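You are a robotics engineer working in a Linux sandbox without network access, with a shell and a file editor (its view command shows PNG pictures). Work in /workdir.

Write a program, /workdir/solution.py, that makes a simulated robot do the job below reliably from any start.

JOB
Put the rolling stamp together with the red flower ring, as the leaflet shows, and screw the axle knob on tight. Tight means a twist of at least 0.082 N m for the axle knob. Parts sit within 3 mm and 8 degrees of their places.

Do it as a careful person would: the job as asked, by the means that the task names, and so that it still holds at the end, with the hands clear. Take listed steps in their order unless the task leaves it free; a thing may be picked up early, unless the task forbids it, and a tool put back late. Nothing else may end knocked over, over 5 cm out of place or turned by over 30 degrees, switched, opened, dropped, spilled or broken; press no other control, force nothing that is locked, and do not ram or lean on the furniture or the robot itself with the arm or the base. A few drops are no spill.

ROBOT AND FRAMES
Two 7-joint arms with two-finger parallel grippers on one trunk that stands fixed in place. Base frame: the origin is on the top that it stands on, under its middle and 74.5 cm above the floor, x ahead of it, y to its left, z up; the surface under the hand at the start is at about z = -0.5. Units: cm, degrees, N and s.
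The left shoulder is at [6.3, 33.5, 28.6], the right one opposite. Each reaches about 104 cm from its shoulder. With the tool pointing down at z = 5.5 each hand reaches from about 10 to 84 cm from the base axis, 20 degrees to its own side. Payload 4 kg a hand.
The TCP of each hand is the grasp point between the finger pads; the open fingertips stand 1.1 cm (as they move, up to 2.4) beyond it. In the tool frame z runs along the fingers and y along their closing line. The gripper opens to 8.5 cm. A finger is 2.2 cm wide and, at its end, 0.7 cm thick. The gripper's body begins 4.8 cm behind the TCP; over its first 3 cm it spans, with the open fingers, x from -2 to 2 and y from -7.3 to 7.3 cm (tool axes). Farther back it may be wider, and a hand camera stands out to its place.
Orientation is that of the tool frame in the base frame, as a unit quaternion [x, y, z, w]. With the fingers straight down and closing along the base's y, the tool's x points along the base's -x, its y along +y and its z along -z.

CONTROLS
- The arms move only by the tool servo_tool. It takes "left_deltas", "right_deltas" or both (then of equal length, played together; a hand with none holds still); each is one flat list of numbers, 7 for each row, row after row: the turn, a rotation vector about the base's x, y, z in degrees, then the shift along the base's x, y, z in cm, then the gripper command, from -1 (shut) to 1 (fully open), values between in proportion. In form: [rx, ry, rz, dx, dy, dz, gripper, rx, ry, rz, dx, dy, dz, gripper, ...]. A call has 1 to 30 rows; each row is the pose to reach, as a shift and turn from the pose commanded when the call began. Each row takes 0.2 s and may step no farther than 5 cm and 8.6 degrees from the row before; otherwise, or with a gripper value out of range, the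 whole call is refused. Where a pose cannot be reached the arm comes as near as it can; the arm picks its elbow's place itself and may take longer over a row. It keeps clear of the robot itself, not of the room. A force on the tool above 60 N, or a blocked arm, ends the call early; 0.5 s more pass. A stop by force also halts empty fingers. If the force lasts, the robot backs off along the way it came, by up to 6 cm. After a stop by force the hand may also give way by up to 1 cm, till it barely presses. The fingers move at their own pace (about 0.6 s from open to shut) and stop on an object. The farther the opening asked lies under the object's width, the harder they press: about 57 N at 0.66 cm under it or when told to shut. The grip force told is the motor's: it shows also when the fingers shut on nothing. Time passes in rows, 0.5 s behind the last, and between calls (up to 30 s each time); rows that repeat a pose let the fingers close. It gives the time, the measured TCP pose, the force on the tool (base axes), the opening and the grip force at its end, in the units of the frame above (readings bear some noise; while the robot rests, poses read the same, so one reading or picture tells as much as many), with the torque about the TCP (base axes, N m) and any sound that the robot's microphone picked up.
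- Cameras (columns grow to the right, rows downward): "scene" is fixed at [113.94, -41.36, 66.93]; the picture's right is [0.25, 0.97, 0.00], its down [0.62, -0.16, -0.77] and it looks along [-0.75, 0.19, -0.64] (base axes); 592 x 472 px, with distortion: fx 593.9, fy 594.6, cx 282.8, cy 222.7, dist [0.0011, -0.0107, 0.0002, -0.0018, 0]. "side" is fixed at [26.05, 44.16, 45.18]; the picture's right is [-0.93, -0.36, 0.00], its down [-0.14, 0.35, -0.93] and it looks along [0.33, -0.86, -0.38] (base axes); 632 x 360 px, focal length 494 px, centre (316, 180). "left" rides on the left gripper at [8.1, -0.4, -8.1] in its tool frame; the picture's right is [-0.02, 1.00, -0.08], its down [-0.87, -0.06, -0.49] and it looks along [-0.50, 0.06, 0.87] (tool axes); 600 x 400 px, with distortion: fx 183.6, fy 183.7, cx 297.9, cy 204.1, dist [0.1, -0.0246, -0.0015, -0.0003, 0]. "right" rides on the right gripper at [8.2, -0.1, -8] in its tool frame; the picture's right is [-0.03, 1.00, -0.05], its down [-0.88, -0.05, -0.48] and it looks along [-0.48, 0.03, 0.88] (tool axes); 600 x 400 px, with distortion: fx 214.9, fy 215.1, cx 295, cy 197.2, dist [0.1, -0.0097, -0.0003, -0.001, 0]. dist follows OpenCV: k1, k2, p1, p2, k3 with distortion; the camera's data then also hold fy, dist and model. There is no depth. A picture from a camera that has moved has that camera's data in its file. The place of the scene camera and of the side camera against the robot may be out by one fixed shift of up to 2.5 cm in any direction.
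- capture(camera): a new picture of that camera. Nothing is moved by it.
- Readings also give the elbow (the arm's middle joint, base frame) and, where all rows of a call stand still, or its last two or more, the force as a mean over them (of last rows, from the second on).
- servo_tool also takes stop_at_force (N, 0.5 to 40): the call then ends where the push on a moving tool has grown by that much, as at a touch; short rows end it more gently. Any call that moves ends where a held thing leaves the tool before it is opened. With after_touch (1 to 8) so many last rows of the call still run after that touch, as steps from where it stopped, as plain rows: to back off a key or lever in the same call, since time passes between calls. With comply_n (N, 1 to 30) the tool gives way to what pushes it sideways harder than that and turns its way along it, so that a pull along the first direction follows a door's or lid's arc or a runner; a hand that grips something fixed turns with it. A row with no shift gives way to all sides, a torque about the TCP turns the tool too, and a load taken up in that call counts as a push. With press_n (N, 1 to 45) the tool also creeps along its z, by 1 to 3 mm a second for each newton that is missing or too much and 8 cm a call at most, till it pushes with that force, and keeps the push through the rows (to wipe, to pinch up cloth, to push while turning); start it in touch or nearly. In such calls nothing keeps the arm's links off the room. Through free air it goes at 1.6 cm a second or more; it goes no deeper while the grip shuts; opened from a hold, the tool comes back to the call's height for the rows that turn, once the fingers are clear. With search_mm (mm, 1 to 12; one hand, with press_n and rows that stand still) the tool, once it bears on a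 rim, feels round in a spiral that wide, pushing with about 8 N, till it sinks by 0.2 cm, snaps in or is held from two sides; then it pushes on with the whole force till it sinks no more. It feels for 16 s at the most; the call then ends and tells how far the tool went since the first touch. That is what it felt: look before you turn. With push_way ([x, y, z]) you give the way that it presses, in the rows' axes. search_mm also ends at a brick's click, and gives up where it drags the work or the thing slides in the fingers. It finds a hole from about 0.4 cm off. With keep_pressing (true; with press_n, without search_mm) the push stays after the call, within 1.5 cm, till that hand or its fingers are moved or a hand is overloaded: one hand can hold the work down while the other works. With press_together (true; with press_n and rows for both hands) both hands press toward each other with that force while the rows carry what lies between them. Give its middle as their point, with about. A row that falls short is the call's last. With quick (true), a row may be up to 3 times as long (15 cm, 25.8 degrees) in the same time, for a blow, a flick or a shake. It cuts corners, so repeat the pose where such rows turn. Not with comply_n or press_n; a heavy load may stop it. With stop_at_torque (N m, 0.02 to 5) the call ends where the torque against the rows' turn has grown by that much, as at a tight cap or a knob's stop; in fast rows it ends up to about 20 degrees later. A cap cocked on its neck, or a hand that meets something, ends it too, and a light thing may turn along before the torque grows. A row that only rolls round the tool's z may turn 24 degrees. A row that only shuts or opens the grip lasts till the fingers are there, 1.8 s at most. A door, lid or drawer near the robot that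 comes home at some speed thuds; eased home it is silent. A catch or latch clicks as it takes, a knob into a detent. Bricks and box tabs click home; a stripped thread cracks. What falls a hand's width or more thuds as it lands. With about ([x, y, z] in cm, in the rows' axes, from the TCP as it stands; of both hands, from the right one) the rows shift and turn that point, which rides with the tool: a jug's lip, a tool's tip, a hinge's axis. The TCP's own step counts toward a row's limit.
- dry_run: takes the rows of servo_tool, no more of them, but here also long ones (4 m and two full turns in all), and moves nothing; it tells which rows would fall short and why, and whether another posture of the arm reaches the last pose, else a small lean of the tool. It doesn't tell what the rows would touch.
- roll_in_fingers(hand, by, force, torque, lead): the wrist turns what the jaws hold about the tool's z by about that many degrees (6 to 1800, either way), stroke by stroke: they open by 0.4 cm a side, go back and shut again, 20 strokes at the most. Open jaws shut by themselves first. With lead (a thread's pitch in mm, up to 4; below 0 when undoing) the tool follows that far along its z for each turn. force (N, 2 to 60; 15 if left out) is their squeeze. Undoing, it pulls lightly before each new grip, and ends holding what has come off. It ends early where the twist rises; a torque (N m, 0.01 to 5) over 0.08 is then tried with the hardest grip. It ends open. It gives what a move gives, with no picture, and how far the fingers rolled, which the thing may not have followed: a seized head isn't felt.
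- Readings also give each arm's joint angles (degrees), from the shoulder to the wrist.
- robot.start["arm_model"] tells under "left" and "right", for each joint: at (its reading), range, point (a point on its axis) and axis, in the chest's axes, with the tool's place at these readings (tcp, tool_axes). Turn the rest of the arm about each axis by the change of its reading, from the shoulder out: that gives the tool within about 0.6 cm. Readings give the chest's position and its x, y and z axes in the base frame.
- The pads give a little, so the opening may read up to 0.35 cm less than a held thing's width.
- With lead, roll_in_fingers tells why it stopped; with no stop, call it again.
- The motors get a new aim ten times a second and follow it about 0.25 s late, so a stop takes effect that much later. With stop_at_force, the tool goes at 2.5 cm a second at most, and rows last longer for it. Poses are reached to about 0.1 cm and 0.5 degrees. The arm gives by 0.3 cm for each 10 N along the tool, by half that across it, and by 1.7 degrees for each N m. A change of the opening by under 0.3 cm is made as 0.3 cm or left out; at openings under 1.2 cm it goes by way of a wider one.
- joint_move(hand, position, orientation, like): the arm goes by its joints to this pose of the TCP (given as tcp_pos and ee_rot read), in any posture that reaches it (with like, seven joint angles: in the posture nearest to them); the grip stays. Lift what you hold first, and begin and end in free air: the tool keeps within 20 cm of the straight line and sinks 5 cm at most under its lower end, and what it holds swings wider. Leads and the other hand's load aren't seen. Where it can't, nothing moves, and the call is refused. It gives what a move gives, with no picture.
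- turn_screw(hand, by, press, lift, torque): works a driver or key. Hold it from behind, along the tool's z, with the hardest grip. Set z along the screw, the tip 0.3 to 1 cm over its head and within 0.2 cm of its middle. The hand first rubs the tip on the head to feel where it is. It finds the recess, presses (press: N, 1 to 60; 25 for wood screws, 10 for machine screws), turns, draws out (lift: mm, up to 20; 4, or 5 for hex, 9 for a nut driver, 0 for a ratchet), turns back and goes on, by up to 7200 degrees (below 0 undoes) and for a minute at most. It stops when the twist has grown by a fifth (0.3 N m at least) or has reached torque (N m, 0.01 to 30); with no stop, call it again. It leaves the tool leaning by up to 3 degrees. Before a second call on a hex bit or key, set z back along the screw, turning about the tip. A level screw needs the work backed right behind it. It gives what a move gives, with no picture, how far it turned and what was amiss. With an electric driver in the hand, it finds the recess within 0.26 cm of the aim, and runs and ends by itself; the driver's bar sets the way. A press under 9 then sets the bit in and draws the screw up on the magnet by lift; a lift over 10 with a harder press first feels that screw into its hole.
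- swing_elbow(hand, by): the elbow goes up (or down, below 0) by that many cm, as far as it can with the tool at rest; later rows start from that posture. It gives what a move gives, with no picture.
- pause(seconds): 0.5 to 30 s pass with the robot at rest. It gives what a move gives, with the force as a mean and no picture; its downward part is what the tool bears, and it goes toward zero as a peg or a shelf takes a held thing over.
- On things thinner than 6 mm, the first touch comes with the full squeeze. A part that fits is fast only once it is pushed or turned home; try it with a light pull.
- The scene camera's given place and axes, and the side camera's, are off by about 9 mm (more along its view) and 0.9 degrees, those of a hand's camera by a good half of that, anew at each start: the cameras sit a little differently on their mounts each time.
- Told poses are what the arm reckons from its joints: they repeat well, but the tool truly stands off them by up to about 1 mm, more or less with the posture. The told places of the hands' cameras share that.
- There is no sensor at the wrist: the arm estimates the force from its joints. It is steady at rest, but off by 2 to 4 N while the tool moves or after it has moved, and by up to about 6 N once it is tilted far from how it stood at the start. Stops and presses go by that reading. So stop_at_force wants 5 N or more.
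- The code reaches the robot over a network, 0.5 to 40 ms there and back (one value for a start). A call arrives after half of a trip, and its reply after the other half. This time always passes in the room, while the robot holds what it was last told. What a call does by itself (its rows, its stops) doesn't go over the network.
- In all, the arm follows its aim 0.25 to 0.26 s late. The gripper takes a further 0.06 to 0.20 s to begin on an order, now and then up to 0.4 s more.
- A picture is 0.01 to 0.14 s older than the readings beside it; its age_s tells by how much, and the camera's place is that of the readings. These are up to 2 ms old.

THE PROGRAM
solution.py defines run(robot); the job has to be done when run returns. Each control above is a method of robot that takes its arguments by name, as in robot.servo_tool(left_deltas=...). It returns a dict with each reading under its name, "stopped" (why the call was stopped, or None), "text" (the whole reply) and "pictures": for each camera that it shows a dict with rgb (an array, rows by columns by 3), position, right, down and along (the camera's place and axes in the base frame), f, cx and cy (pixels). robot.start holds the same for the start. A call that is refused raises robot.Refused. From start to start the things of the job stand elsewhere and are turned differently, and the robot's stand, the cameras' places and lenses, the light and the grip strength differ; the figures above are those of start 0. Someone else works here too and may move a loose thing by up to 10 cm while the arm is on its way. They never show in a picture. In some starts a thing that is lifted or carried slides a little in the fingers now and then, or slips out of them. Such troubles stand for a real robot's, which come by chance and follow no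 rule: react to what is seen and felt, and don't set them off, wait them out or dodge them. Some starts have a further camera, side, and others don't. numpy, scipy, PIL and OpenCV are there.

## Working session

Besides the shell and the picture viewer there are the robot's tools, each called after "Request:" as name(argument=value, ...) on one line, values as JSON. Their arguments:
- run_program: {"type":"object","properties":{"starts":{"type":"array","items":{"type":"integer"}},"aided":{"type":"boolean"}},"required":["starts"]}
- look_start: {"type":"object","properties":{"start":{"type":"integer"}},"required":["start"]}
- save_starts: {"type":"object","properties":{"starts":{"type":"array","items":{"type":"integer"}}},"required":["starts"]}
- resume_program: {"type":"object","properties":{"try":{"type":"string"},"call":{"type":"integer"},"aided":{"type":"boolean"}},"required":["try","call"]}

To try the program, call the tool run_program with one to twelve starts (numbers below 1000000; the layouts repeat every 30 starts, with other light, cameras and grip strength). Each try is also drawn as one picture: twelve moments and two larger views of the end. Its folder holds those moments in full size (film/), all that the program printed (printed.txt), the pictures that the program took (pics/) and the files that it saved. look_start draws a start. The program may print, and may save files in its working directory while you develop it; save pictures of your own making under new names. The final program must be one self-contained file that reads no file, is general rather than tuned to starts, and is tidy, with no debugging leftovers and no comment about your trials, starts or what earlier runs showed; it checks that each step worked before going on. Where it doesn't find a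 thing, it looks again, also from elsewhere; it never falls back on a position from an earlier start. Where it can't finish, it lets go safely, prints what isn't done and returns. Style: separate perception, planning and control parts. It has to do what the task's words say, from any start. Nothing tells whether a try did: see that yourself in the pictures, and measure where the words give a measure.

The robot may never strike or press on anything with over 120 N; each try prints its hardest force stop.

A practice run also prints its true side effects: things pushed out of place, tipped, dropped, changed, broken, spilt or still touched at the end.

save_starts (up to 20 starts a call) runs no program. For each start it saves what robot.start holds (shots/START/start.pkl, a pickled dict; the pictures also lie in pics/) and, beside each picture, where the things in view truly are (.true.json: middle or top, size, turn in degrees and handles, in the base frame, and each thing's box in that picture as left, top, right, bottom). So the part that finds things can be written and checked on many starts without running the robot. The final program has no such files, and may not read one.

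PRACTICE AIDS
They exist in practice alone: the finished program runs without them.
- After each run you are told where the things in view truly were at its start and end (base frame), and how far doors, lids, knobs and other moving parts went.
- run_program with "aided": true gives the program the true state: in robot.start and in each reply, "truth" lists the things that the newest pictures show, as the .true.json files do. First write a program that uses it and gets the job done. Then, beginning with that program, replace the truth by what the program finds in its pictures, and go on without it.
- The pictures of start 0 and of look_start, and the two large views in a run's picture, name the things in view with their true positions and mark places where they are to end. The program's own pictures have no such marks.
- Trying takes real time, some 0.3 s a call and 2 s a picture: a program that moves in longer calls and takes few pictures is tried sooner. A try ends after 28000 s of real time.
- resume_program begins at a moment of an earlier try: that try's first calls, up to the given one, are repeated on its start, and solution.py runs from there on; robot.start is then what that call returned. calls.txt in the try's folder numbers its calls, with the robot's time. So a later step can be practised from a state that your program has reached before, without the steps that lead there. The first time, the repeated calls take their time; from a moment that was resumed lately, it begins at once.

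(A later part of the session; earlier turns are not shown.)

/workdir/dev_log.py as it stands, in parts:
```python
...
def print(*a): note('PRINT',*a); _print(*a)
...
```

```bash
cd /workdir && cat dev_log.py show.py dbg.py t7.py build.py; ls runs runs/018_start11 runs/018_start11/* | head -100
```

```text
import pickle, time, traceback, os
_run=run
NAMES={'roller handle':HANDLE,'spacer':SPACER,'roller drum':DRUM,'flower ring':RING,'side disc':DISC,'axle knob':KNOB,'dot ring':SPARE_RING}
LOG=[]; TR={}; JOB=[None]; TXT=[]
def note(*a): TXT.append(' '.join(str(x) for x in a))
class Spy:
    def __init__(s,robot): s.r=robot; s.start=robot.start; s.Refused=robot.Refused; s.n=0; s.last=robot.start
    def __getattr__(s,name):
        def call(**kw):
            r=getattr(s.r,name)(**kw); s.n+=1
            for t in r.get('truth',[]) or []: TR[t['name']]=t
            if name=='capture':
                j=JOB[0]; h=kw['camera']; a=j.worker if j.worker.side==h else j.helper
                LOG.append(dict(n=s.n,pic=r['pictures'][h],h=h,r={k:v for k,v in a.reading.items() if k not in('pictures','truth')},truth={t['name']:t for t in r.get('truth',[]) or []},
                    mount=a.mount.error.copy(),part=j.part and j.part.name,held=j.held and (j.held.at,j.held.axes),stack=[f.name for f in traceback.extract_stack()[:-1] if f.name not in('call','look','attempt','run','<module>')][-4:],
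                    places=j.scene and {p.name:(f.at,f.axes) for p,f in j.scene.places.items()},stacked=j.scene and [p.name for p in j.scene.stacked],board=j.scene and (j.scene.board.at,j.scene.board.axes),leaflet=j.scene and (j.scene.leaflet.at,j.scene.leaflet.axes)))
                note(s.n,'pic',LOG[-1]['stack'])
            else:
                s.last=r; h='left' if 'left_deltas' in kw or kw.get('hand')=='left' else 'right'
                extra=[l for l in r['text'].split('\n') if not l.startswith(('clock','left_','right_','chest','left joints','right joints'))]
                note(s.n,h[0],'t',r['clock'],[f.name for f in traceback.extract_stack()[:-1] if f.name not in('call','follow','attempt','run','<module>')][-2:],r[h+'_tcp_pos'],'F',r[h+'_force'],'T',r[h+'_torque'][2],'w',r[h+'_gripper_width'],r[h+'_gripper_force'],r['stopped'] or '',extra if r['stopped'] else '')
            return r
        return call
_init=Job.__init__
def init(self,robot): JOB[0]=self; _init(self,robot)
Job.__init__=init
_print=print
def print(*a): note('PRINT',*a); _print(*a)
def wrap_method(cls,name,after):
    f=getattr(cls,name)
    def g(self,*a,**k):
        r=f(self,*a,**k); after(self,r,*a); return r
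    setattr(cls,name,g)
def true_at(part):
    for n,p in NAMES.items():
        if p is part and n in TR:
            t=TR[n]; at=vec(*t['centre'][:2],t['foot_top_z'][0])
            return at-(7.65*way(t['yaw']) if part is HANDLE else 0)
def _m(self,r,part,views):
    t=true_at(part); note('   measure',part.name,None if r is None else (r.at.round(2),round(r.tilt),None if t is None else (r.at-t).round(2)))
wrap_method(Scene,'measure',_m)
_match=match
def _ch(self,r,view):
    if self.part is not HANDLE:
        s,b=match(self.part.shape,view.tool@self.held,view,1.0,0.3); note('   hold',self.part.name,self.held.at.round(3),'px',(s-self.held_mark).round(2),round(b,2),'true',true_held(self,view))
wrap_method(Job,'check_hold',_ch)
def run(robot):
    t=time.time(); s=Spy(robot)
    try: _run(s)
    except Exception: note(traceback.format_exc()); _print(traceback.format_exc().splitlines()[-1])
    finally:
        _print('calls',s.n,'pics',len(LOG),'clock',s.last['clock'],'real %.0f'%(time.time()-t))
        pickle.dump(LOG,open('log.pkl','wb')); open('trace.txt','w').write('\n'.join(TXT)+'\n')

_at=Job.at_axle
def _tap(self,pose,step=3.0,settle=1,**k):
    r=_go(self,pose,step,settle,**k); j=JOB[0]
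    if step==0.12:
        h=j.scene.places[HANDLE]; d=self.tool.out(j.held.at)-h.at; note('   TAP',j.part.name,'ok' if r and self.tool.at[2]<pose.at[2]+0.2 else 'BLOCKED',(turn(-pose.heading*UP)@d*(1,-1,1)).round(3),self.force)
    return r
_go=Arm.go; Arm.go=_tap

def true_held(j,view):
    for n,p in NAMES.items():
        if p is j.part and n in LOG[-1]['truth']:
            t=LOG[-1]['truth'][n]; return (view.tool.into(vec(*t['centre']))-j.held.out(p.shape.height/2*UP)).round(2),t['tilt']
def _tk(self,r,part):
    if part is not HANDLE: note('   taken',part.name,self.held_mark.round(2),'true',true_held(self,self.worker))
wrap_method(Job,'take',_tk)
import sys
from dbg import *
PN={p.name:p for p in NAMES.values()}
def load(run): return pickle.load(open(glob.glob(f'/workdir/runs/{run}/log.pkl')[0],'rb'))
def view_of(e):
    m=Mount(); m.error=e['mount']; return mkview(e,m)
def scene_of(e):
    sc=Scene(Frame(*e['board']),Frame(*e['leaflet'])); sc.places={PN[n]:Frame(*f) for n,f in e['places'].items()}; sc.stacked=[PN[n] for n in e['stacked']]; return sc
def annotate(e,k=1.5):
    v=view_of(e); im=np.asarray(e['pic']['rgb'],np.uint8)[...,::-1].copy(); im=(255*(im/255.)**0.8).astype(np.uint8); im=cv2.resize(im,None,fx=k,fy=k,interpolation=cv2.INTER_CUBIC)
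    if e['board']:
        sc=scene_of(e); B=[(sc.shape(p),f) for p,f in sc.places.items()]
        if e['part']: B.append((PN[e['part']].shape,v.tool@Frame(*e['held'])))
        for sh,f in B:
            p,_=Outline.of(sh,f,v).seen(f,v)
            for q in ((p+0.5)*k-0.5)[::2]: cv2.circle(im,(int(q[0]*4),int(q[1]*4)),3,(0,255,0),-1,cv2.LINE_AA,2)
    return im
if __name__=='__main__':
    L=load(sys.argv[1]); a,b=int(sys.argv[2]),int(sys.argv[3]); E=[e for e in L if a<=e['n']<=b]
    cols=2 if len(E)<=4 else 3
    mont([annotate(e) for e in E],'v/a.png',cols,900 if cols==2 else 660,[f"{e['n']} {e['stack'][-2:]}" for e in E])
import numpy as np, cv2, pickle
from sol import *
from mont import mont
def toolframe(r,h): return Frame(np.array(r[h+'_tcp_pos'],float),Rotation.from_quat(r[h+'_ee_rot']).as_matrix())
def mkview(e,mount):
    h=e['h']; return View(e['pic'],mount,toolframe(e['r'],h),e['r'][h+'_gripper_width'])
def draw(view,shape,place,half=55,k=4,mask=True):
    c=view.project(place.out(shape.height/2*UP)); 
    M=np.float32([[k,0,k*(half-c[0])],[0,k,k*(half-c[1])]])
    im=cv2.warpAffine(np.clip(view.rgb,0,255).astype(np.uint8)[...,::-1].copy(),M,(int(2*half*k),)*2,flags=cv2.INTER_CUBIC)
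    im=(255*(im/255.)**0.7).astype(np.uint8)
    if mask:
        m=cv2.warpAffine(view.clear,M,(int(2*half*k),)*2); cs,_=cv2.findContours(m,cv2.RETR_LIST,cv2.CHAIN_APPROX_NONE); cv2.drawContours(im,cs,-1,(255,200,0),1)
    p,n=Outline.of(shape,place,view).seen(place,view)
    for q in (p-c+half)*k: cv2.circle(im,(int(q[0]*4),int(q[1]*4)),4,(0,255,0),-1,cv2.LINE_AA,2)
    return im
NAMES={'roller handle':HANDLE,'spacer':SPACER,'roller drum':DRUM,'flower ring':RING,'side disc':DISC,'axle knob':KNOB,'dot ring':SPARE_RING}
def truth_frames(T):
    out={}
    for n,t in T.items():
        at=vec(*t['centre'][:2],t['foot_top_z'][0])
        if n=='roller handle': at=at-7.65*way(t['yaw'])
        if n=='project board': at[2]=t['foot_top_z'][1]
        if 'leaflet' in n: at=at-9.65*way(t['yaw']+90)
        out[n]=Frame.level(at,t['yaw'])
    return out
def resid(shape,pl,v):
    o=Outline.of(shape,pl,v); p,n=o.seen(pl,v); f,w=find_edges(v,p,n,2.0); r=((f-p)*n).sum(1)
    return least_squares(lambda q:w*(n@q[:2]+q[2]-r),[0,0,0],loss='cauchy',f_scale=0.3).x
import glob
def logs(pat='01[345]_*'):
    for f in sorted(glob.glob(f'/workdir/runs/{pat}/log.pkl')):
        L=pickle.load(open(f,'rb'))
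        if any(e['tag']=='survey' for e in L): yield f.split('/')[-2],L
from dbg import *
import time, lay, sys
class R: pass
def world(s):
    T={}
    for k in (s,s+30):
        try: T={**lay.truth(k),**T}
        except Exception: pass
    for name,L in LOGS:
        if int(name.split('start')[1])%30==s: T={**L[-1]['truth'],**T}
    F=truth_frames(T); r=R(); r.start=lay.start(s)
    if 'project board' not in F or 'rolling stamp leaflet' not in F: return None
    sc=Scene(F['project board'],F['rolling stamp leaflet']); sc.places={NAMES[n]:f for n,f in F.items() if n in NAMES}
    arms=sorted((Arm(r,h) for h in('left','right')),key=lambda a:a.limb.distance(sc.board.at))
    return sc,arms
LOGS=[(n,L[-1:]) for n,L in logs()]
def obst(sc,arms,*out):
    P=sc.posts(*out)+[(0,0,8,100)]+[(*a.limb.shoulder[:2],4.6,20) for a in arms]
    return Obstacles(sc.board.at[2],np.array(P),sc.leaflet,1.0)
if __name__=='__main__':
  for s in range(30):
    W=world(s)
    if W is None: print(s,'no truth'); continue
    sc,arms=W; w,o=arms; t=time.time()
    az=o.limb.azimuth(o.pose.at); p=o.limb.shoulder+34*way(az); p[2]=HIGH; park=o.limb.within_reach(Pose(p,az))
    st=plan_station(w.limb,o.limb,sc.places[HANDLE],sc,obst(sc,arms,HANDLE)); msg=''
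    if st is None:
        r=plan_relocation(w.limb,o.limb,sc,obst(sc,arms,HANDLE))
        if r is None: msg='NO STATION'
        else:
            old=sc.places[HANDLE]; sc.places[HANDLE]=r[1]; msg='move %.0f cm %.0f deg (tilt %d)'%(norm(r[1].at-old.at),wrap(r[1].yaw-old.yaw),r[0].tilt)
            st=plan_station(w.limb,o.limb,sc.places[HANDLE],sc,obst(sc,arms,HANDLE))
    if st: msg+=' stroke %.0f hold tilt %d'%(st.stroke[0]-st.stroke[1],st.hold.tilt)
    G=[]
    for part in ASSEMBLY_ORDER:
        if part not in sc.places: G.append('?'); continue
        ob=obst(sc,arms,part).beside(o.limb,park,8.5); g=grips(w.limb,part,sc.places[part],sc,ob); 
        txt='NONE(%.0f)'%w.limb.distance(sc.places[part].at) if not g else '%d'%g[0].tilt
        if g and g[0].tilt: txt+='' if plan_lay_down(w.limb,part,g[0].frame.inverse()@sc.places[part],sc,ob) else 'NOLAY'
        G.append(txt); del sc.places[part]
    print(s,w.side,msg,G,'%.1fs'%(time.time()-t))
import glob,sys
def source(upto='z'):
    return ''.join(open(f).read() for f in sorted(glob.glob('/workdir/src/[a-z]_*.py')) if f.split('/')[-1][0]<=upto)
if __name__=='__main__':
    s=source()
    if len(sys.argv)>1: s+=''.join('\n\n'+open('/workdir/'+a).read() for a in sys.argv[1:])
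    open('/workdir/solution.py','w').write(s); open('/workdir/sol.py','w').write(source())
runs/018_start11/calls.txt
runs/018_start11/film.png
runs/018_start11/log.pkl
runs/018_start11/printed.txt
runs/018_start11/solution.py
runs/018_start11/trace.txt

runs:
003_start0
004_start9
005_start9
006_start9
007_start9
008_start9
009_start9
010_start9
011_start9
012_start9
013_start0
013_start21
013_start3
014_start31
014_start32
014_start34
014_start35
014_start36
014_start37
014_start38
014_start39
014_start40
014_start41
014_start42
014_start43
015_start44
015_start45
015_start46
015_start47
015_start48
015_start49
015_start50
015_start51
015_start52
015_start53
015_start54
015_start55
016_start9
017_start0
017_start11
017_start6
017_start9
018_start0
018_start11
018_start6
018_start9

runs/018_start11:
calls.txt
film
film.png
log.pkl
pics
printed.txt
solution.py
trace.txt

runs/018_start11/film:
00_0s.png
01_31s.png
02_49s.png
03_90s.png
04_110s.png
05_130s.png
06_155s.png
07_182s.png
08_215s.png
09_255s.png
10_301s.png
11_353s.png

runs/018_start11/pics:
000_left.json
000_left.png
000_right.json
000_right.png
000_scene.json
000_scene.png
000_side.json
000_side.png
004_left.json
004_left.png
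008_right.json
008_right.png
012_right.json
012_right.png
015_right.json
015_right.png
017_right.json
017_right.png
020_right.json
020_right.png
```

View /workdir/start0/pics/000_scene.png

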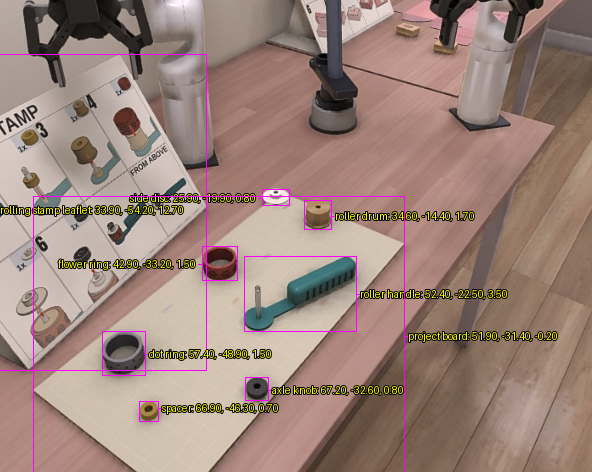

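```bash
cd /workdir && cut -c1-220 runs/018_start11/trace.txt | sed -n 60,260p
```

```text
56 r t 117.6 ['take', 'set_jaws'] [60.62, -12.55, 3.13] F [-1.2, 2.3, -0.8] T 0.05 w 2.2 48.1  
57 pic ['mount', 'take_upright', 'g', 'take']
   taken spacer [-0.24  1.76] true (array([-0.01,  0.05, -0.05]), 0)
58 r t 120.1 ['look_from', 'travel'] [59.81, -11.92, 16.14] F [1.6, 0.2, -0.6] T 0.01 w 2.2 48.2  
59 pic ['_run_code', 'mount', 'measure_axle', 'look_from']
   hold spacer [-0.03   0.     2.681] px [ 0.28 -0.76] 0.65 true (array([-0.05,  0.02, -0.04]), 0)
   measure handle (array([63.08, -4.41,  0.45]), 0, array([-0.01, -0.03, -0.05]))
60 r t 122.0 ['look_from', 'travel'] [63.09, -4.4, 10.97] F [0.7, 1.4, -0.7] T 0.02 w 2.2 47.8  
61 pic ['_run_code', 'mount', 'thread_on', 'look_from']
   hold spacer [-0.03   0.     2.681] px [ 0.16 -0.57] 0.61 true (array([ 0.04,  0.01, -0.01]), 0)
62 r t 123.0 ['_tap', 'go'] [63.06, -4.37, 10.04] F [-0.2, 1.6, -1.5] T 0.01 w 2.2 48.0  
63 r t 125.3 ['_tap', 'go'] [63.09, -4.38, 9.16] F [0.0, 2.4, -0.6] T 0.11 w 2.2 48.4  
   TAP spacer ok [ 0.    -0.012  6.03 ] [ 0.   2.4 -0.6]
64 r t 129.8 ['_tap', 'go'] [63.11, -4.37, 3.65] F [1.5, 0.7, -0.2] T 0.05 w 2.2 48.4  
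65 r t 131.3 ['release', 'set_jaws'] [63.11, -4.37, 3.65] F [1.5, 0.6, 0.1] T 0.06 w 3.16 0.0  
66 r t 132.2 ['_tap', 'go'] [63.09, -4.34, 5.17] F [0.5, -0.2, -0.8] T 0.05 w 3.16 0.0  
67 r t 133.6 ['_tap', 'go'] [63.02, -4.37, 12.44] F [-0.7, -0.6, -1.9] T -0.02 w 3.16 0.0  
68 r t 134.9 ['look_from', 'travel'] [62.3, -6.26, 12.61] F [0.8, 0.9, -1.0] T 0.0 w 3.16 0.0  
69 pic ['_run_code', 'mount', 'check_seat', 'look_from']
70 r t 137.8 ['look_from', 'travel'] [59.05, -23.52, 12.53] F [1.6, 2.1, -0.4] T 0.02 w 5.76 0.0  
71 pic ['g', 'take', 'locate', 'look_from']
72 r t 139.5 ['look_from', 'travel'] [67.1, -22.06, 7.29] F [0.8, 0.2, 0.0] T 0.09 w 5.76 0.1  
73 pic ['g', 'take', 'locate', 'look_from']
74 r t 141.6 ['look_from', 'travel'] [59.64, -29.46, 12.41] F [0.2, 1.3, -2.3] T 0.02 w 5.76 0.0  
75 pic ['g', 'take', 'locate', 'look_from']
76 r t 143.5 ['look_from', 'travel'] [67.93, -28.96, 7.15] F [0.7, 1.7, -0.5] T 0.06 w 5.76 0.0  
77 pic ['g', 'take', 'locate', 'look_from']
78 r t 145.5 ['look_from', 'travel'] [60.19, -31.84, 12.41] F [0.4, 1.1, -0.6] T -0.03 w 5.76 0.0  
79 pic ['g', 'take', 'locate', 'look_from']
80 r t 147.3 ['look_from', 'travel'] [68.42, -31.7, 7.19] F [-1.0, 0.2, -0.1] T -0.03 w 5.76 0.0  
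81 pic ['g', 'take', 'locate', 'look_from']
   measure drum (array([ 68.4 , -31.63,   0.45]), 0, array([ 0.  ,  0.07, -0.05]))
82 r t 148.3 ['_tap', 'go'] [68.37, -31.62, 5.57] F [2.0, 0.1, 0.1] T 0.05 w 5.76 0.0  
83 r t 150.1 ['_tap', 'go'] [68.41, -31.59, 4.12] F [0.7, 1.3, -0.4] T 0.06 w 5.76 0.1  
84 r t 151.4 ['take', 'set_jaws'] [68.42, -31.6, 4.14] F [0.5, 1.2, -0.3] T 0.05 w 4.16 32.4  
85 pic ['mount', 'take_upright', 'g', 'take']
   taken drum [0.78 0.75] true (array([ 0.  ,  0.01, -0.  ]), 0)
86 r t 154.5 ['look_from', 'travel'] [59.79, -11.95, 16.09] F [0.3, 0.4, -1.3] T 0.1 w 4.16 32.0  
87 pic ['_run_code', 'mount', 'measure_axle', 'look_from']
   hold drum [-0.006  0.     3.691] px [-1.49 -0.55] 0.74 true (array([ 0.06,  0.  , -0.05]), 0)
   measure handle (array([63.03, -4.27,  0.45]), 0, array([-0.06,  0.12, -0.05]))
88 r t 156.4 ['look_from', 'travel'] [63.02, -4.26, 11.97] F [-0.5, 0.4, -1.8] T 0.09 w 4.16 32.0  
89 pic ['_run_code', 'mount', 'thread_on', 'look_from']
   hold drum [-0.006  0.     3.691] px [-0.63 -0.1 ] 0.78 true (array([-0.03,  0.01, -0.07]), 0)
90 r t 157.4 ['_tap', 'go'] [63.07, -4.23, 11.09] F [0.2, 1.7, -0.3] T 0.03 w 4.16 31.8  
91 r t 159.7 ['_tap', 'go'] [63.07, -4.29, 10.2] F [0.1, 2.6, -0.5] T -0.01 w 4.16 32.1  
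   TAP drum ok [-0.02   0.032  6.06 ] [ 0.1  2.6 -0.5]
92 r t 163.7 ['_tap', 'go'] [63.04, -4.3, 5.64] F [1.1, 1.3, -0.7] T 0.09 w 4.16 32.5  
93 r t 165.0 ['release', 'set_jaws'] [63.04, -4.28, 5.74] F [0.7, 1.4, -0.8] T 0.03 w 5.16 0.1  
94 r t 165.9 ['_tap', 'go'] [63.04, -4.3, 7.2] F [-1.2, 1.8, -1.1] T -0.18 w 5.16 0.0  
95 r t 167.0 ['_tap', 'go'] [63.09, -4.21, 12.49] F [0.8, 1.8, -1.6] T -0.05 w 5.16 0.0  
96 r t 168.3 ['look_from', 'travel'] [62.2, -6.12, 12.58] F [0.4, 2.0, -2.8] T 0.02 w 5.16 0.2  
97 pic ['_run_code', 'mount', 'check_seat', 'look_from']
98 r t 170.6 ['look_from', 'travel'] [42.88, -5.4, 10.46] F [-1.7, 1.5, -0.9] T -0.06 w 6.96 0.1  
99 pic ['g', 'take', 'locate', 'look_from']
100 r t 172.4 ['look_from', 'travel'] [48.37, 2.44, 6.79] F [-0.6, 1.7, -0.7] T -0.02 w 6.96 0.1  
101 pic ['g', 'take', 'locate', 'look_from']
   measure flower ring (array([48.46,  2.49,  0.45]), 0, array([-0.04, -0.01, -0.05]))
102 r t 173.3 ['_tap', 'go'] [48.37, 2.36, 5.36] F [0.2, 2.9, -1.4] T -0.06 w 6.96 0.1  
103 r t 175.0 ['_tap', 'go'] [48.35, 2.37, 3.91] F [0.5, 2.0, -0.6] T 0.06 w 6.96 0.1  
104 r t 176.5 ['take', 'set_jaws'] [48.36, 2.37, 3.92] F [0.6, 2.0, -0.3] T 0.06 w 5.2 1.3  
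105 pic ['mount', 'take_upright', 'g', 'take']
   taken flower ring [-0.06  0.61] true (array([ 0.04,  0.04, -0.05]), 0)
106 r t 179.7 ['put_down', 'travel'] [55.86, -21.77, 5.92] F [1.4, 1.8, -0.1] T -0.08 w 5.2 1.3  
107 r t 181.8 ['_tap', 'go'] [55.9, -21.75, 3.96] F [0.7, 0.4, -0.2] T 0.08 w 5.2 1.0  
108 r t 183.2 ['release', 'set_jaws'] [55.88, -21.76, 3.93] F [0.8, 0.5, -1.5] T 0.09 w 6.28 0.1  
109 r t 184.1 ['_tap', 'go'] [55.97, -21.82, 5.49] F [2.2, 1.0, -1.1] T -0.11 w 6.28 0.0  
110 r t 185.4 ['_tap', 'go'] [55.86, -21.79, 12.46] F [0.6, 0.7, 0.1] T -0.03 w 6.28 0.0  
111 r t 187.2 ['look_from', 'travel'] [48.02, -23.57, 12.07] F [0.9, -0.1, -0.9] T 0.09 w 6.88 0.1  
112 pic ['g', 'take', 'locate', 'look_from']
113 r t 188.9 ['look_from', 'travel'] [56.11, -21.7, 6.64] F [-1.2, 2.7, -2.7] T 0.05 w 6.88 0.0  
114 pic ['g', 'take', 'locate', 'look_from']
   measure flower ring (array([ 56.02, -21.74,   0.45]), 0, array([ 0.02, -0.04, -0.05]))
115 r t 189.8 ['_tap', 'go'] [55.99, -21.72, 5.25] F [0.4, 1.4, -1.3] T 0.04 w 6.88 0.0  
116 r t 191.5 ['_tap', 'go'] [56.02, -21.76, 3.74] F [-0.8, 0.7, -0.3] T 0.07 w 6.88 0.1  
117 r t 192.8 ['take', 'set_jaws'] [56.02, -21.76, 3.76] F [-0.5, 1.1, 0.5] T 0.06 w 5.2 0.6  
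118 pic ['mount', 'take_upright', 'g', 'take']
   taken flower ring [0.5 0.5] true (array([ 0.07,  0.07, -0.05]), 0)
119 r t 195.6 ['look_from', 'travel'] [59.82, -11.84, 16.05] F [-0.1, 0.9, -2.0] T 0.05 w 5.2 1.5  
120 pic ['_run_code', 'mount', 'measure_axle', 'look_from']
   hold flower ring [-0.011  0.     3.312] px [-1.54 -3.43] 0.55 true (array([ 0.03, -0.03,  0.14]), 0)
   measure handle (array([62.93, -4.31,  0.45]), 0, array([-0.11, -0.05, -0.05]))
121 r t 197.5 ['look_from', 'travel'] [62.98, -4.29, 11.55] F [0.5, 0.7, -3.0] T -0.03 w 5.2 1.8  
122 pic ['_run_code', 'mount', 'thread_on', 'look_from']
   hold flower ring [-0.011  0.     3.312] px [ 0.26 -6.59] 0.5 true (array([0.  , 0.03, 0.34]), 0)
123 r t 198.9 ['_tap', 'go'] [62.93, -4.28, 8.61] F [0.4, 0.6, -1.3] T 0.08 w 5.2 1.7  
124 r t 201.2 ['_tap', 'go'] [62.91, -4.32, 7.79] F [-0.1, 0.9, -2.2] T 0.05 w 5.2 0.9  
   TAP flower ring ok [-0.029 -0.022  4.03 ] [-0.1  0.9 -2.2]
125 r t 203.3 ['_tap', 'go'] [63.0, -4.28, 5.87] F [0.4, 0.2, 1.5] T -0.01 w 5.2 1.9  
126 r t 204.6 ['release', 'set_jaws'] [62.93, -4.28, 5.68] F [0.3, 0.7, -2.5] T 0.0 w 6.33 0.1  
127 r t 205.6 ['_tap', 'go'] [62.93, -4.25, 7.25] F [0.1, 0.7, -3.9] T -0.18 w 6.28 0.1  
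128 r t 206.7 ['_tap', 'go'] [62.92, -4.27, 12.47] F [-0.4, 1.8, -0.2] T 0.06 w 6.33 0.2  
129 r t 208.0 ['look_from', 'travel'] [62.12, -6.17, 12.57] F [0.2, 2.6, -0.2] T -0.05 w 6.33 0.0  
130 pic ['_run_code', 'mount', 'check_seat', 'look_from']
131 r t 210.7 ['look_from', 'travel'] [37.17, -8.95, 10.62] F [-0.6, 0.6, -0.6] T 0.02 w 3.8 0.0  
132 pic ['g', 'take', 'locate', 'look_from']
133 r t 212.4 ['look_from', 'travel'] [43.63, -3.9, 5.56] F [0.4, 1.7, -0.2] T -0.03 w 3.8 0.1  
134 pic ['g', 'take', 'locate', 'look_from']
   measure side disc (array([43.66, -3.89,  0.45]), 0, array([ 0.06,  0.01, -0.05]))
135 r t 213.3 ['_tap', 'go'] [43.68, -3.87, 4.92] F [-0.7, 2.1, 0.0] T 0.05 w 3.8 0.0  
136 r t 215.1 ['_tap', 'go'] [43.71, -3.9, 3.34] F [0.5, 1.5, -0.2] T 0.2 w 3.8 0.1  
137 r t 216.4 ['take', 'set_jaws'] [43.72, -3.91, 3.35] F [0.5, 1.5, -0.2] T 0.22 w 2.12 31.1  
138 pic ['mount', 'take_upright', 'g', 'take']
   taken side disc [-0.32  1.04] true (array([-0.03,  0.06, -0.05]), 0)
139 r t 218.7 ['look_from', 'travel'] [59.69, -11.89, 16.12] F [-1.2, 1.7, -2.1] T -0.01 w 2.12 30.7  
140 pic ['_run_code', 'mount', 'measure_axle', 'look_from']
   hold side disc [-0.036  0.     2.902] px [0.14 0.24] 0.51 true (array([-0.06,  0.05,  0.02]), 0)
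   measure handle (array([62.93, -4.3 ,  0.45]), 0, array([-0.11, -0.04, -0.05]))
141 r t 220.7 ['look_from', 'travel'] [62.94, -4.26, 11.18] F [-0.6, 0.2, -2.1] T -0.07 w 2.12 31.2  
142 pic ['_run_code', 'mount', 'thread_on', 'look_from']
   hold side disc [-0.036  0.     2.902] px [ 0.05 -0.89] 0.55 true (array([-0.01, -0.02, -0.02]), 0)
143 r t 221.7 ['_tap', 'go'] [62.95, -4.24, 10.26] F [-0.8, 0.8, -1.9] T -0.1 w 2.12 30.7  
144 r t 224.0 ['_tap', 'go'] [62.99, -4.25, 9.46] F [0.6, 1.1, -1.7] T 0.08 w 2.12 30.3  
   TAP side disc ok [0.033 0.043 6.11 ] [ 0.6  1.1 -1.7]
145 r t 225.7 ['_tap', 'go'] [62.92, -4.29, 7.99] F [-0.9, 1.3, -1.5] T 0.22 w 2.12 30.4  
146 r t 227.0 ['release', 'set_jaws'] [62.92, -4.29, 7.99] F [-1.1, 0.9, -1.2] T 0.22 w 3.25 0.0  
147 r t 227.9 ['_tap', 'go'] [62.94, -4.27, 9.51] F [0.1, 1.5, -0.5] T 0.08 w 3.25 0.0  
148 r t 228.9 ['_tap', 'go'] [62.96, -4.33, 12.43] F [1.2, 1.3, -1.6] T 0.18 w 3.25 0.0  
149 r t 230.2 ['look_from', 'travel'] [62.13, -6.17, 12.64] F [-1.5, 1.3, -2.6] T 0.12 w 3.25 0.1  
150 pic ['_run_code', 'mount', 'check_seat', 'look_from']
151 r t 233.1 ['look_from', 'travel'] [72.35, -18.59, 10.47] F [-0.3, 1.9, -1.5] T 0.12 w 4.44 0.1  
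152 pic ['g', 'take', 'locate', 'look_from']
153 r t 234.9 ['look_from', 'travel'] [82.59, -16.34, 5.91] F [0.6, 2.3, -1.0] T -0.01 w 4.44 0.0  
154 pic ['g', 'take', 'locate', 'look_from']
   measure axle knob (array([ 82.88, -16.2 ,   0.45]), 0, array([ 0.08, -0.  , -0.05]))
155 r t 235.7 ['_tap', 'go'] [82.61, -16.3, 4.9] F [0.6, 0.8, -0.3] T 0.07 w 4.44 0.1  
156 r t 237.4 ['_tap', 'go'] [82.57, -16.29, 3.38] F [1.6, 0.9, -1.1] T 0.06 w 4.44 0.0  
157 r t 238.7 ['take', 'set_jaws'] [82.57, -16.29, 3.4] F [1.6, 0.9, -1.1] T 0.05 w 2.81 39.2  
158 pic ['screw_on_knob', 'take_upright', 'g', 'take']
   taken axle knob [0.27 2.24] true (array([-0.09,  0.06, -0.04]), 0)
159 r t 241.5 ['put_down', 'travel'] [57.86, -15.93, 5.39] F [0.5, 0.5, -1.2] T 0.1 w 2.81 39.8  
160 r t 243.7 ['_tap', 'go'] [57.86, -15.87, 3.39] F [0.6, -0.4, 0.6] T 0.16 w 2.81 39.8  
161 r t 245.0 ['release', 'set_jaws'] [57.85, -15.87, 3.38] F [0.5, -0.5, 0.3] T 0.17 w 3.76 0.4  
162 r t 245.9 ['_tap', 'go'] [57.86, -15.9, 4.91] F [1.1, 2.3, -0.4] T -0.09 w 3.76 0.0  
163 r t 247.2 ['_tap', 'go'] [57.87, -15.91, 12.43] F [1.8, 1.9, -0.9] T -0.12 w 3.76 0.0  
164 r t 249.0 ['look_from', 'travel'] [50.41, -18.33, 10.74] F [0.9, 1.4, -1.1] T 0.07 w 4.36 0.0  
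165 pic ['g', 'take', 'locate', 'look_from']
166 r t 250.8 ['look_from', 'travel'] [58.21, -15.77, 5.63] F [-0.4, -1.0, -1.6] T 0.1 w 4.36 0.0  
167 pic ['g', 'take', 'locate', 'look_from']
   measure axle knob (array([ 58.1 , -15.85,   0.45]), 0, array([ 0.  , -0.05, -0.05]))
168 r t 251.6 ['_tap', 'go'] [58.16, -15.87, 4.63] F [-1.1, 0.5, -1.3] T 0.02 w 4.36 0.0  
169 r t 253.3 ['_tap', 'go'] [58.14, -15.86, 3.14] F [-1.0, 0.5, -1.3] T 0.09 w 4.36 0.0  
170 r t 254.8 ['take', 'set_jaws'] [58.15, -15.87, 3.16] F [-1.1, 0.4, -1.3] T 0.09 w 2.81 38.9  
171 pic ['screw_on_knob', 'take_upright', 'g', 'take']
   taken axle knob [-0.19 -0.08] true (array([-0.02,  0.02, -0.  ]), 1)
172 r t 257.6 ['look_from', 'travel'] [59.7, -11.84, 16.14] F [-0.8, 1.5, -2.1] T -0.07 w 2.81 39.4  
173 pic ['_run_code', 'screw_on_knob', 'measure_axle', 'look_from']
   hold axle knob [-0.038  0.     2.712] px [0.92 0.36] 0.41 true (array([-0.03,  0.02, -0.02]), 1)
   measure handle (array([62.99, -4.4 ,  0.45]), 0, array([ 0.04, -0.14, -0.05]))
PRINT the left hand has no clear way; trying again
174 pic ['_run_module_as_main', '_run_code', 'let_go']
175 r t 260.5 ['put_down', 'travel'] [51.37, -18.05, 5.13] F [-0.6, 1.2, -1.7] T 0.11 w 2.81 39.7  
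176 r t 262.6 ['_tap', 'go'] [51.37, -17.99, 3.17] F [-0.3, 0.8, 0.0] T 0.13 w 2.81 39.8  
177 r t 263.9 ['release', 'set_jaws'] [51.37, -17.99, 3.18] F [-0.2, 0.7, 0.1] T 0.14 w 3.76 0.0  
178 r t 264.8 ['_tap', 'go'] [51.42, -18.08, 4.69] F [1.5, 0.7, -1.4] T -0.05 w 3.76 0.1  
179 r t 266.1 ['_tap', 'go'] [51.35, -18.07, 12.47] F [1.5, 2.2, -1.9] T 0.04 w 3.76 0.1  
180 r t 268.0 ['look_from', 'travel'] [43.65, -20.59, 10.77] F [0.2, 1.4, -0.9] T -0.07 w 4.36 0.0  
181 pic ['g', 'take', 'locate', 'look_from']
182 r t 269.7 ['look_from', 'travel'] [51.38, -18.02, 5.65] F [2.0, 0.8, -1.5] T 0.06 w 4.36 0.1  
183 pic ['g', 'take', 'locate', 'look_from']
   measure axle knob (array([ 51.36, -18.02,   0.45]), 0, array([-0.04, -0.02, -0.05]))
184 r t 270.6 ['_tap', 'go'] [51.37, -18.06, 4.62] F [1.1, 0.8, -0.5] T 0.1 w 4.36 0.0  
185 r t 272.3 ['_tap', 'go'] [51.35, -18.05, 3.11] F [1.2, 0.0, 0.1] T 0.07 w 4.36 0.1  
186 r t 273.8 ['take', 'set_jaws'] [51.36, -18.05, 3.12] F [1.2, -0.1, 0.3] T 0.06 w 2.81 39.7  
187 pic ['screw_on_knob', 'take_upright', 'g', 'take']
   taken axle knob [0.26 0.46] true (array([ 0.02,  0.06, -0.  ]), 1)
188 r t 276.6 ['look_from', 'travel'] [59.74, -11.99, 16.1] F [0.6, -0.7, -0.8] T -0.05 w 2.81 39.3  
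189 pic ['_run_code', 'screw_on_knob', 'measure_axle', 'look_from']
   hold axle knob [0.004 0.    2.672] px [-0.39 -0.63] 0.44 true (array([-0.03, -0.03, -0.02]), 1)
   measure handle (array([62.94, -4.3 , -0.25]), 0, array([ 0.  , -0.04, -0.75]))
PRINT the left hand has no clear way; trying again
190 pic ['_run_module_as_main', '_run_code', 'let_go']
191 r t 279.5 ['put_down', 'travel'] [51.31, -18.08, 5.09] F [0.1, 0.6, -1.1] T -0.02 w 2.81 39.7  
192 r t 281.6 ['_tap', 'go'] [51.39, -18.07, 3.13] F [-1.4, 0.9, -0.5] T 0.08 w 2.81 39.5  
193 r t 283.1 ['release', 'set_jaws'] [51.39, -18.07, 3.12] F [-1.2, 0.7, -1.7] T 0.09 w 3.76 0.1  
194 r t 284.0 ['_tap', 'go'] [51.33, -18.08, 4.6] F [-1.2, 1.6, -2.4] T 0.0 w 3.76 0.0  
195 r t 285.3 ['_tap', 'go'] [51.37, -18.01, 12.49] F [0.7, 0.5, -0.7] T -0.12 w 3.76 0.0  
196 r t 287.1 ['look_from', 'travel'] [43.67, -20.64, 10.75] F [-1.2, 0.8, -0.9] T 0.06 w 4.36 0.0  
197 pic ['g', 'take', 'locate', 'look_from']
198 r t 288.9 ['look_from', 'travel'] [51.45, -18.11, 5.65] F [-0.6, -0.4, -1.0] T 0.04 w 4.36 0.0  
199 pic ['g', 'take', 'locate', 'look_from']
   measure axle knob (array([ 51.38, -18.1 ,   0.45]), 0, array([-0.02,  0.  , -0.05]))
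200 r t 289.7 ['_tap', 'go'] [51.39, -18.09, 4.66] F [-1.2, 0.8, -0.8] T -0.08 w 4.36 0.0  
201 r t 291.4 ['_tap', 'go'] [51.41, -18.12, 3.06] F [-1.1, 1.0, 0.2] T 0.14 w 4.36 0.1  
202 r t 292.8 ['take', 'set_jaws'] [51.42, -18.11, 3.18] F [-2.1, 1.0, 2.5] T 0.08 w 2.81 39.2  
203 pic ['screw_on_knob', 'take_upright', 'g', 'take']
   taken axle knob [0.11 0.04] true (array([ 0.02, -0.01, -0.  ]), 0)
204 r t 295.5 ['look_from', 'travel'] [59.72, -11.84, 15.38] F [0.4, 0.6, -0.5] T -0.01 w 2.81 39.6  
205 pic ['_run_code', 'screw_on_knob', 'measure_axle', 'look_from']
   hold axle knob [-0.035  0.     2.732] px [-0.22 -0.09] 0.41 true (array([-0.03,  0.01, -0.  ]), 0)
   measure handle (array([62.95, -4.41, -0.25]), 0, array([ 0.  , -0.16, -0.75]))
PRINT the left hand has no clear way; trying again
206 pic ['_run_module_as_main', '_run_code', 'let_go']
207 r t 298.4 ['put_down', 'travel'] [51.33, -18.09, 5.2] F [-1.0, 2.5, -1.0] T 0.18 w 2.81 39.2  
208 r t 300.6 ['_tap', 'go'] [51.4, -18.01, 3.19] F [-0.2, 1.0, -1.8] T 0.11 w 2.81 39.6  
209 r t 301.9 ['release', 'set_jaws'] [51.4, -18.02, 3.18] F [-0.1, 0.8, -2.3] T 0.1 w 3.76 0.0  
210 r t 302.8 ['_tap', 'go'] [51.35, -18.08, 4.72] F [-0.3, 0.2, -3.2] T -0.05 w 3.76 0.0  
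211 r t 304.1 ['_tap', 'go'] [51.36, -18.08, 12.49] F [-0.2, 1.7, -1.1] T -0.11 w 3.76 0.0  
212 r t 305.9 ['look_from', 'travel'] [43.61, -20.63, 10.74] F [-0.4, 2.4, -1.8] T 0.0 w 4.36 0.0  
213 pic ['g', 'take', 'locate', 'look_from']
214 r t 307.7 ['look_from', 'travel'] [51.42, -18.04, 5.6] F [-0.1, 2.1, -1.0] T 0.2 w 4.36 0.1  
```

View /workdir/runs/018_start11/film.png

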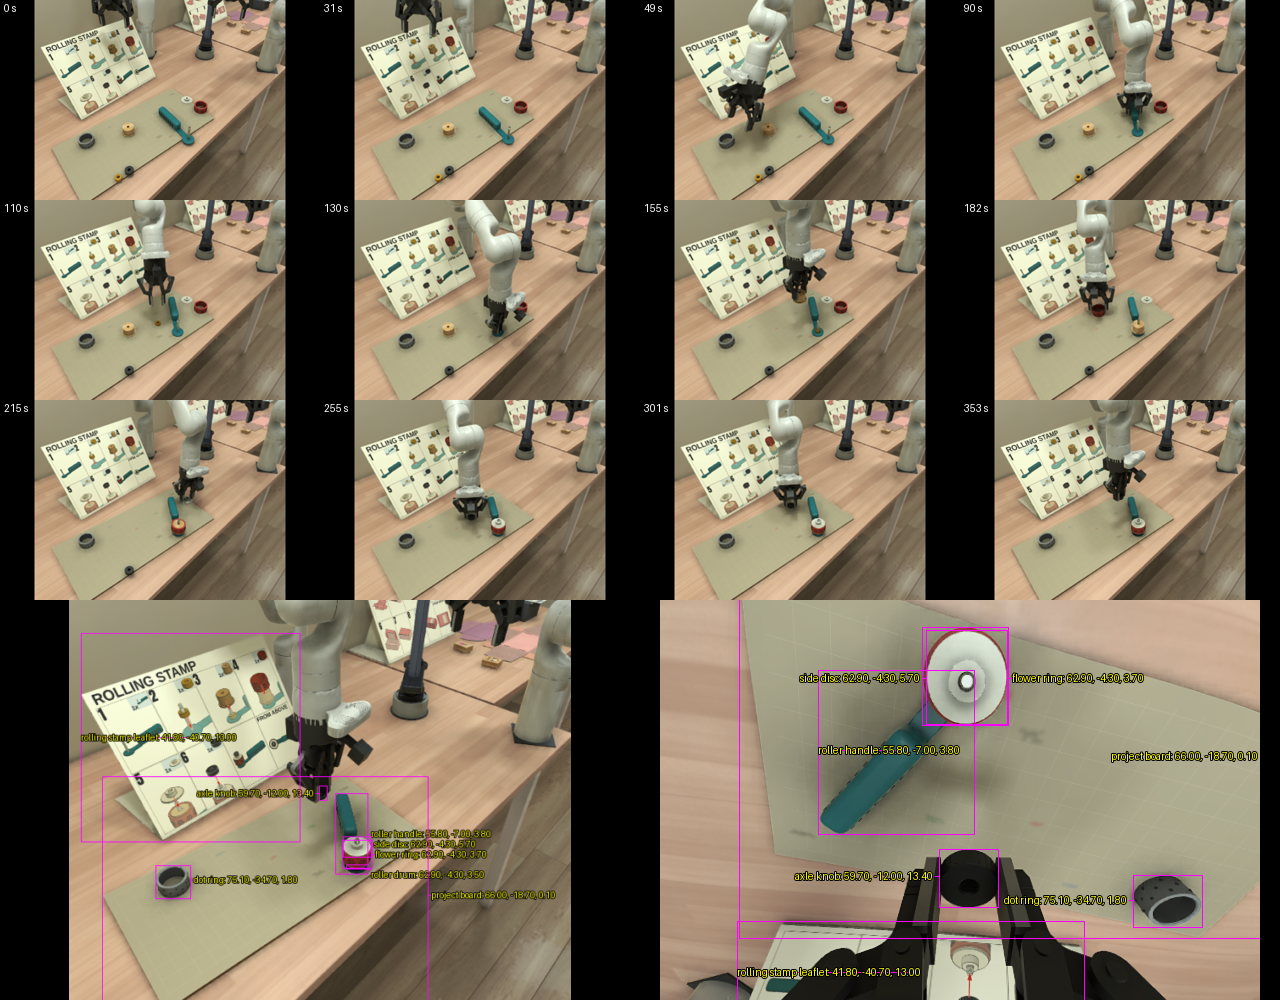

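```bash
cd /workdir && ls v | head -50; python - <<'E'
import cv2
im=cv2.imread('runs/018_start11/film/00_0s.png'); print(im.shape)
im=cv2.imread('runs/018_start11/pics/000_scene.png'); print(im.shape)
cv2.imwrite('v/a.png',cv2.resize(im[20:320,0:340],None,fx=3.5,fy=3.5,interpolation=cv2.INTER_CUBIC))
E
```

```text
a.png
b.png
(400, 640, 3)
(472, 592, 3)
```

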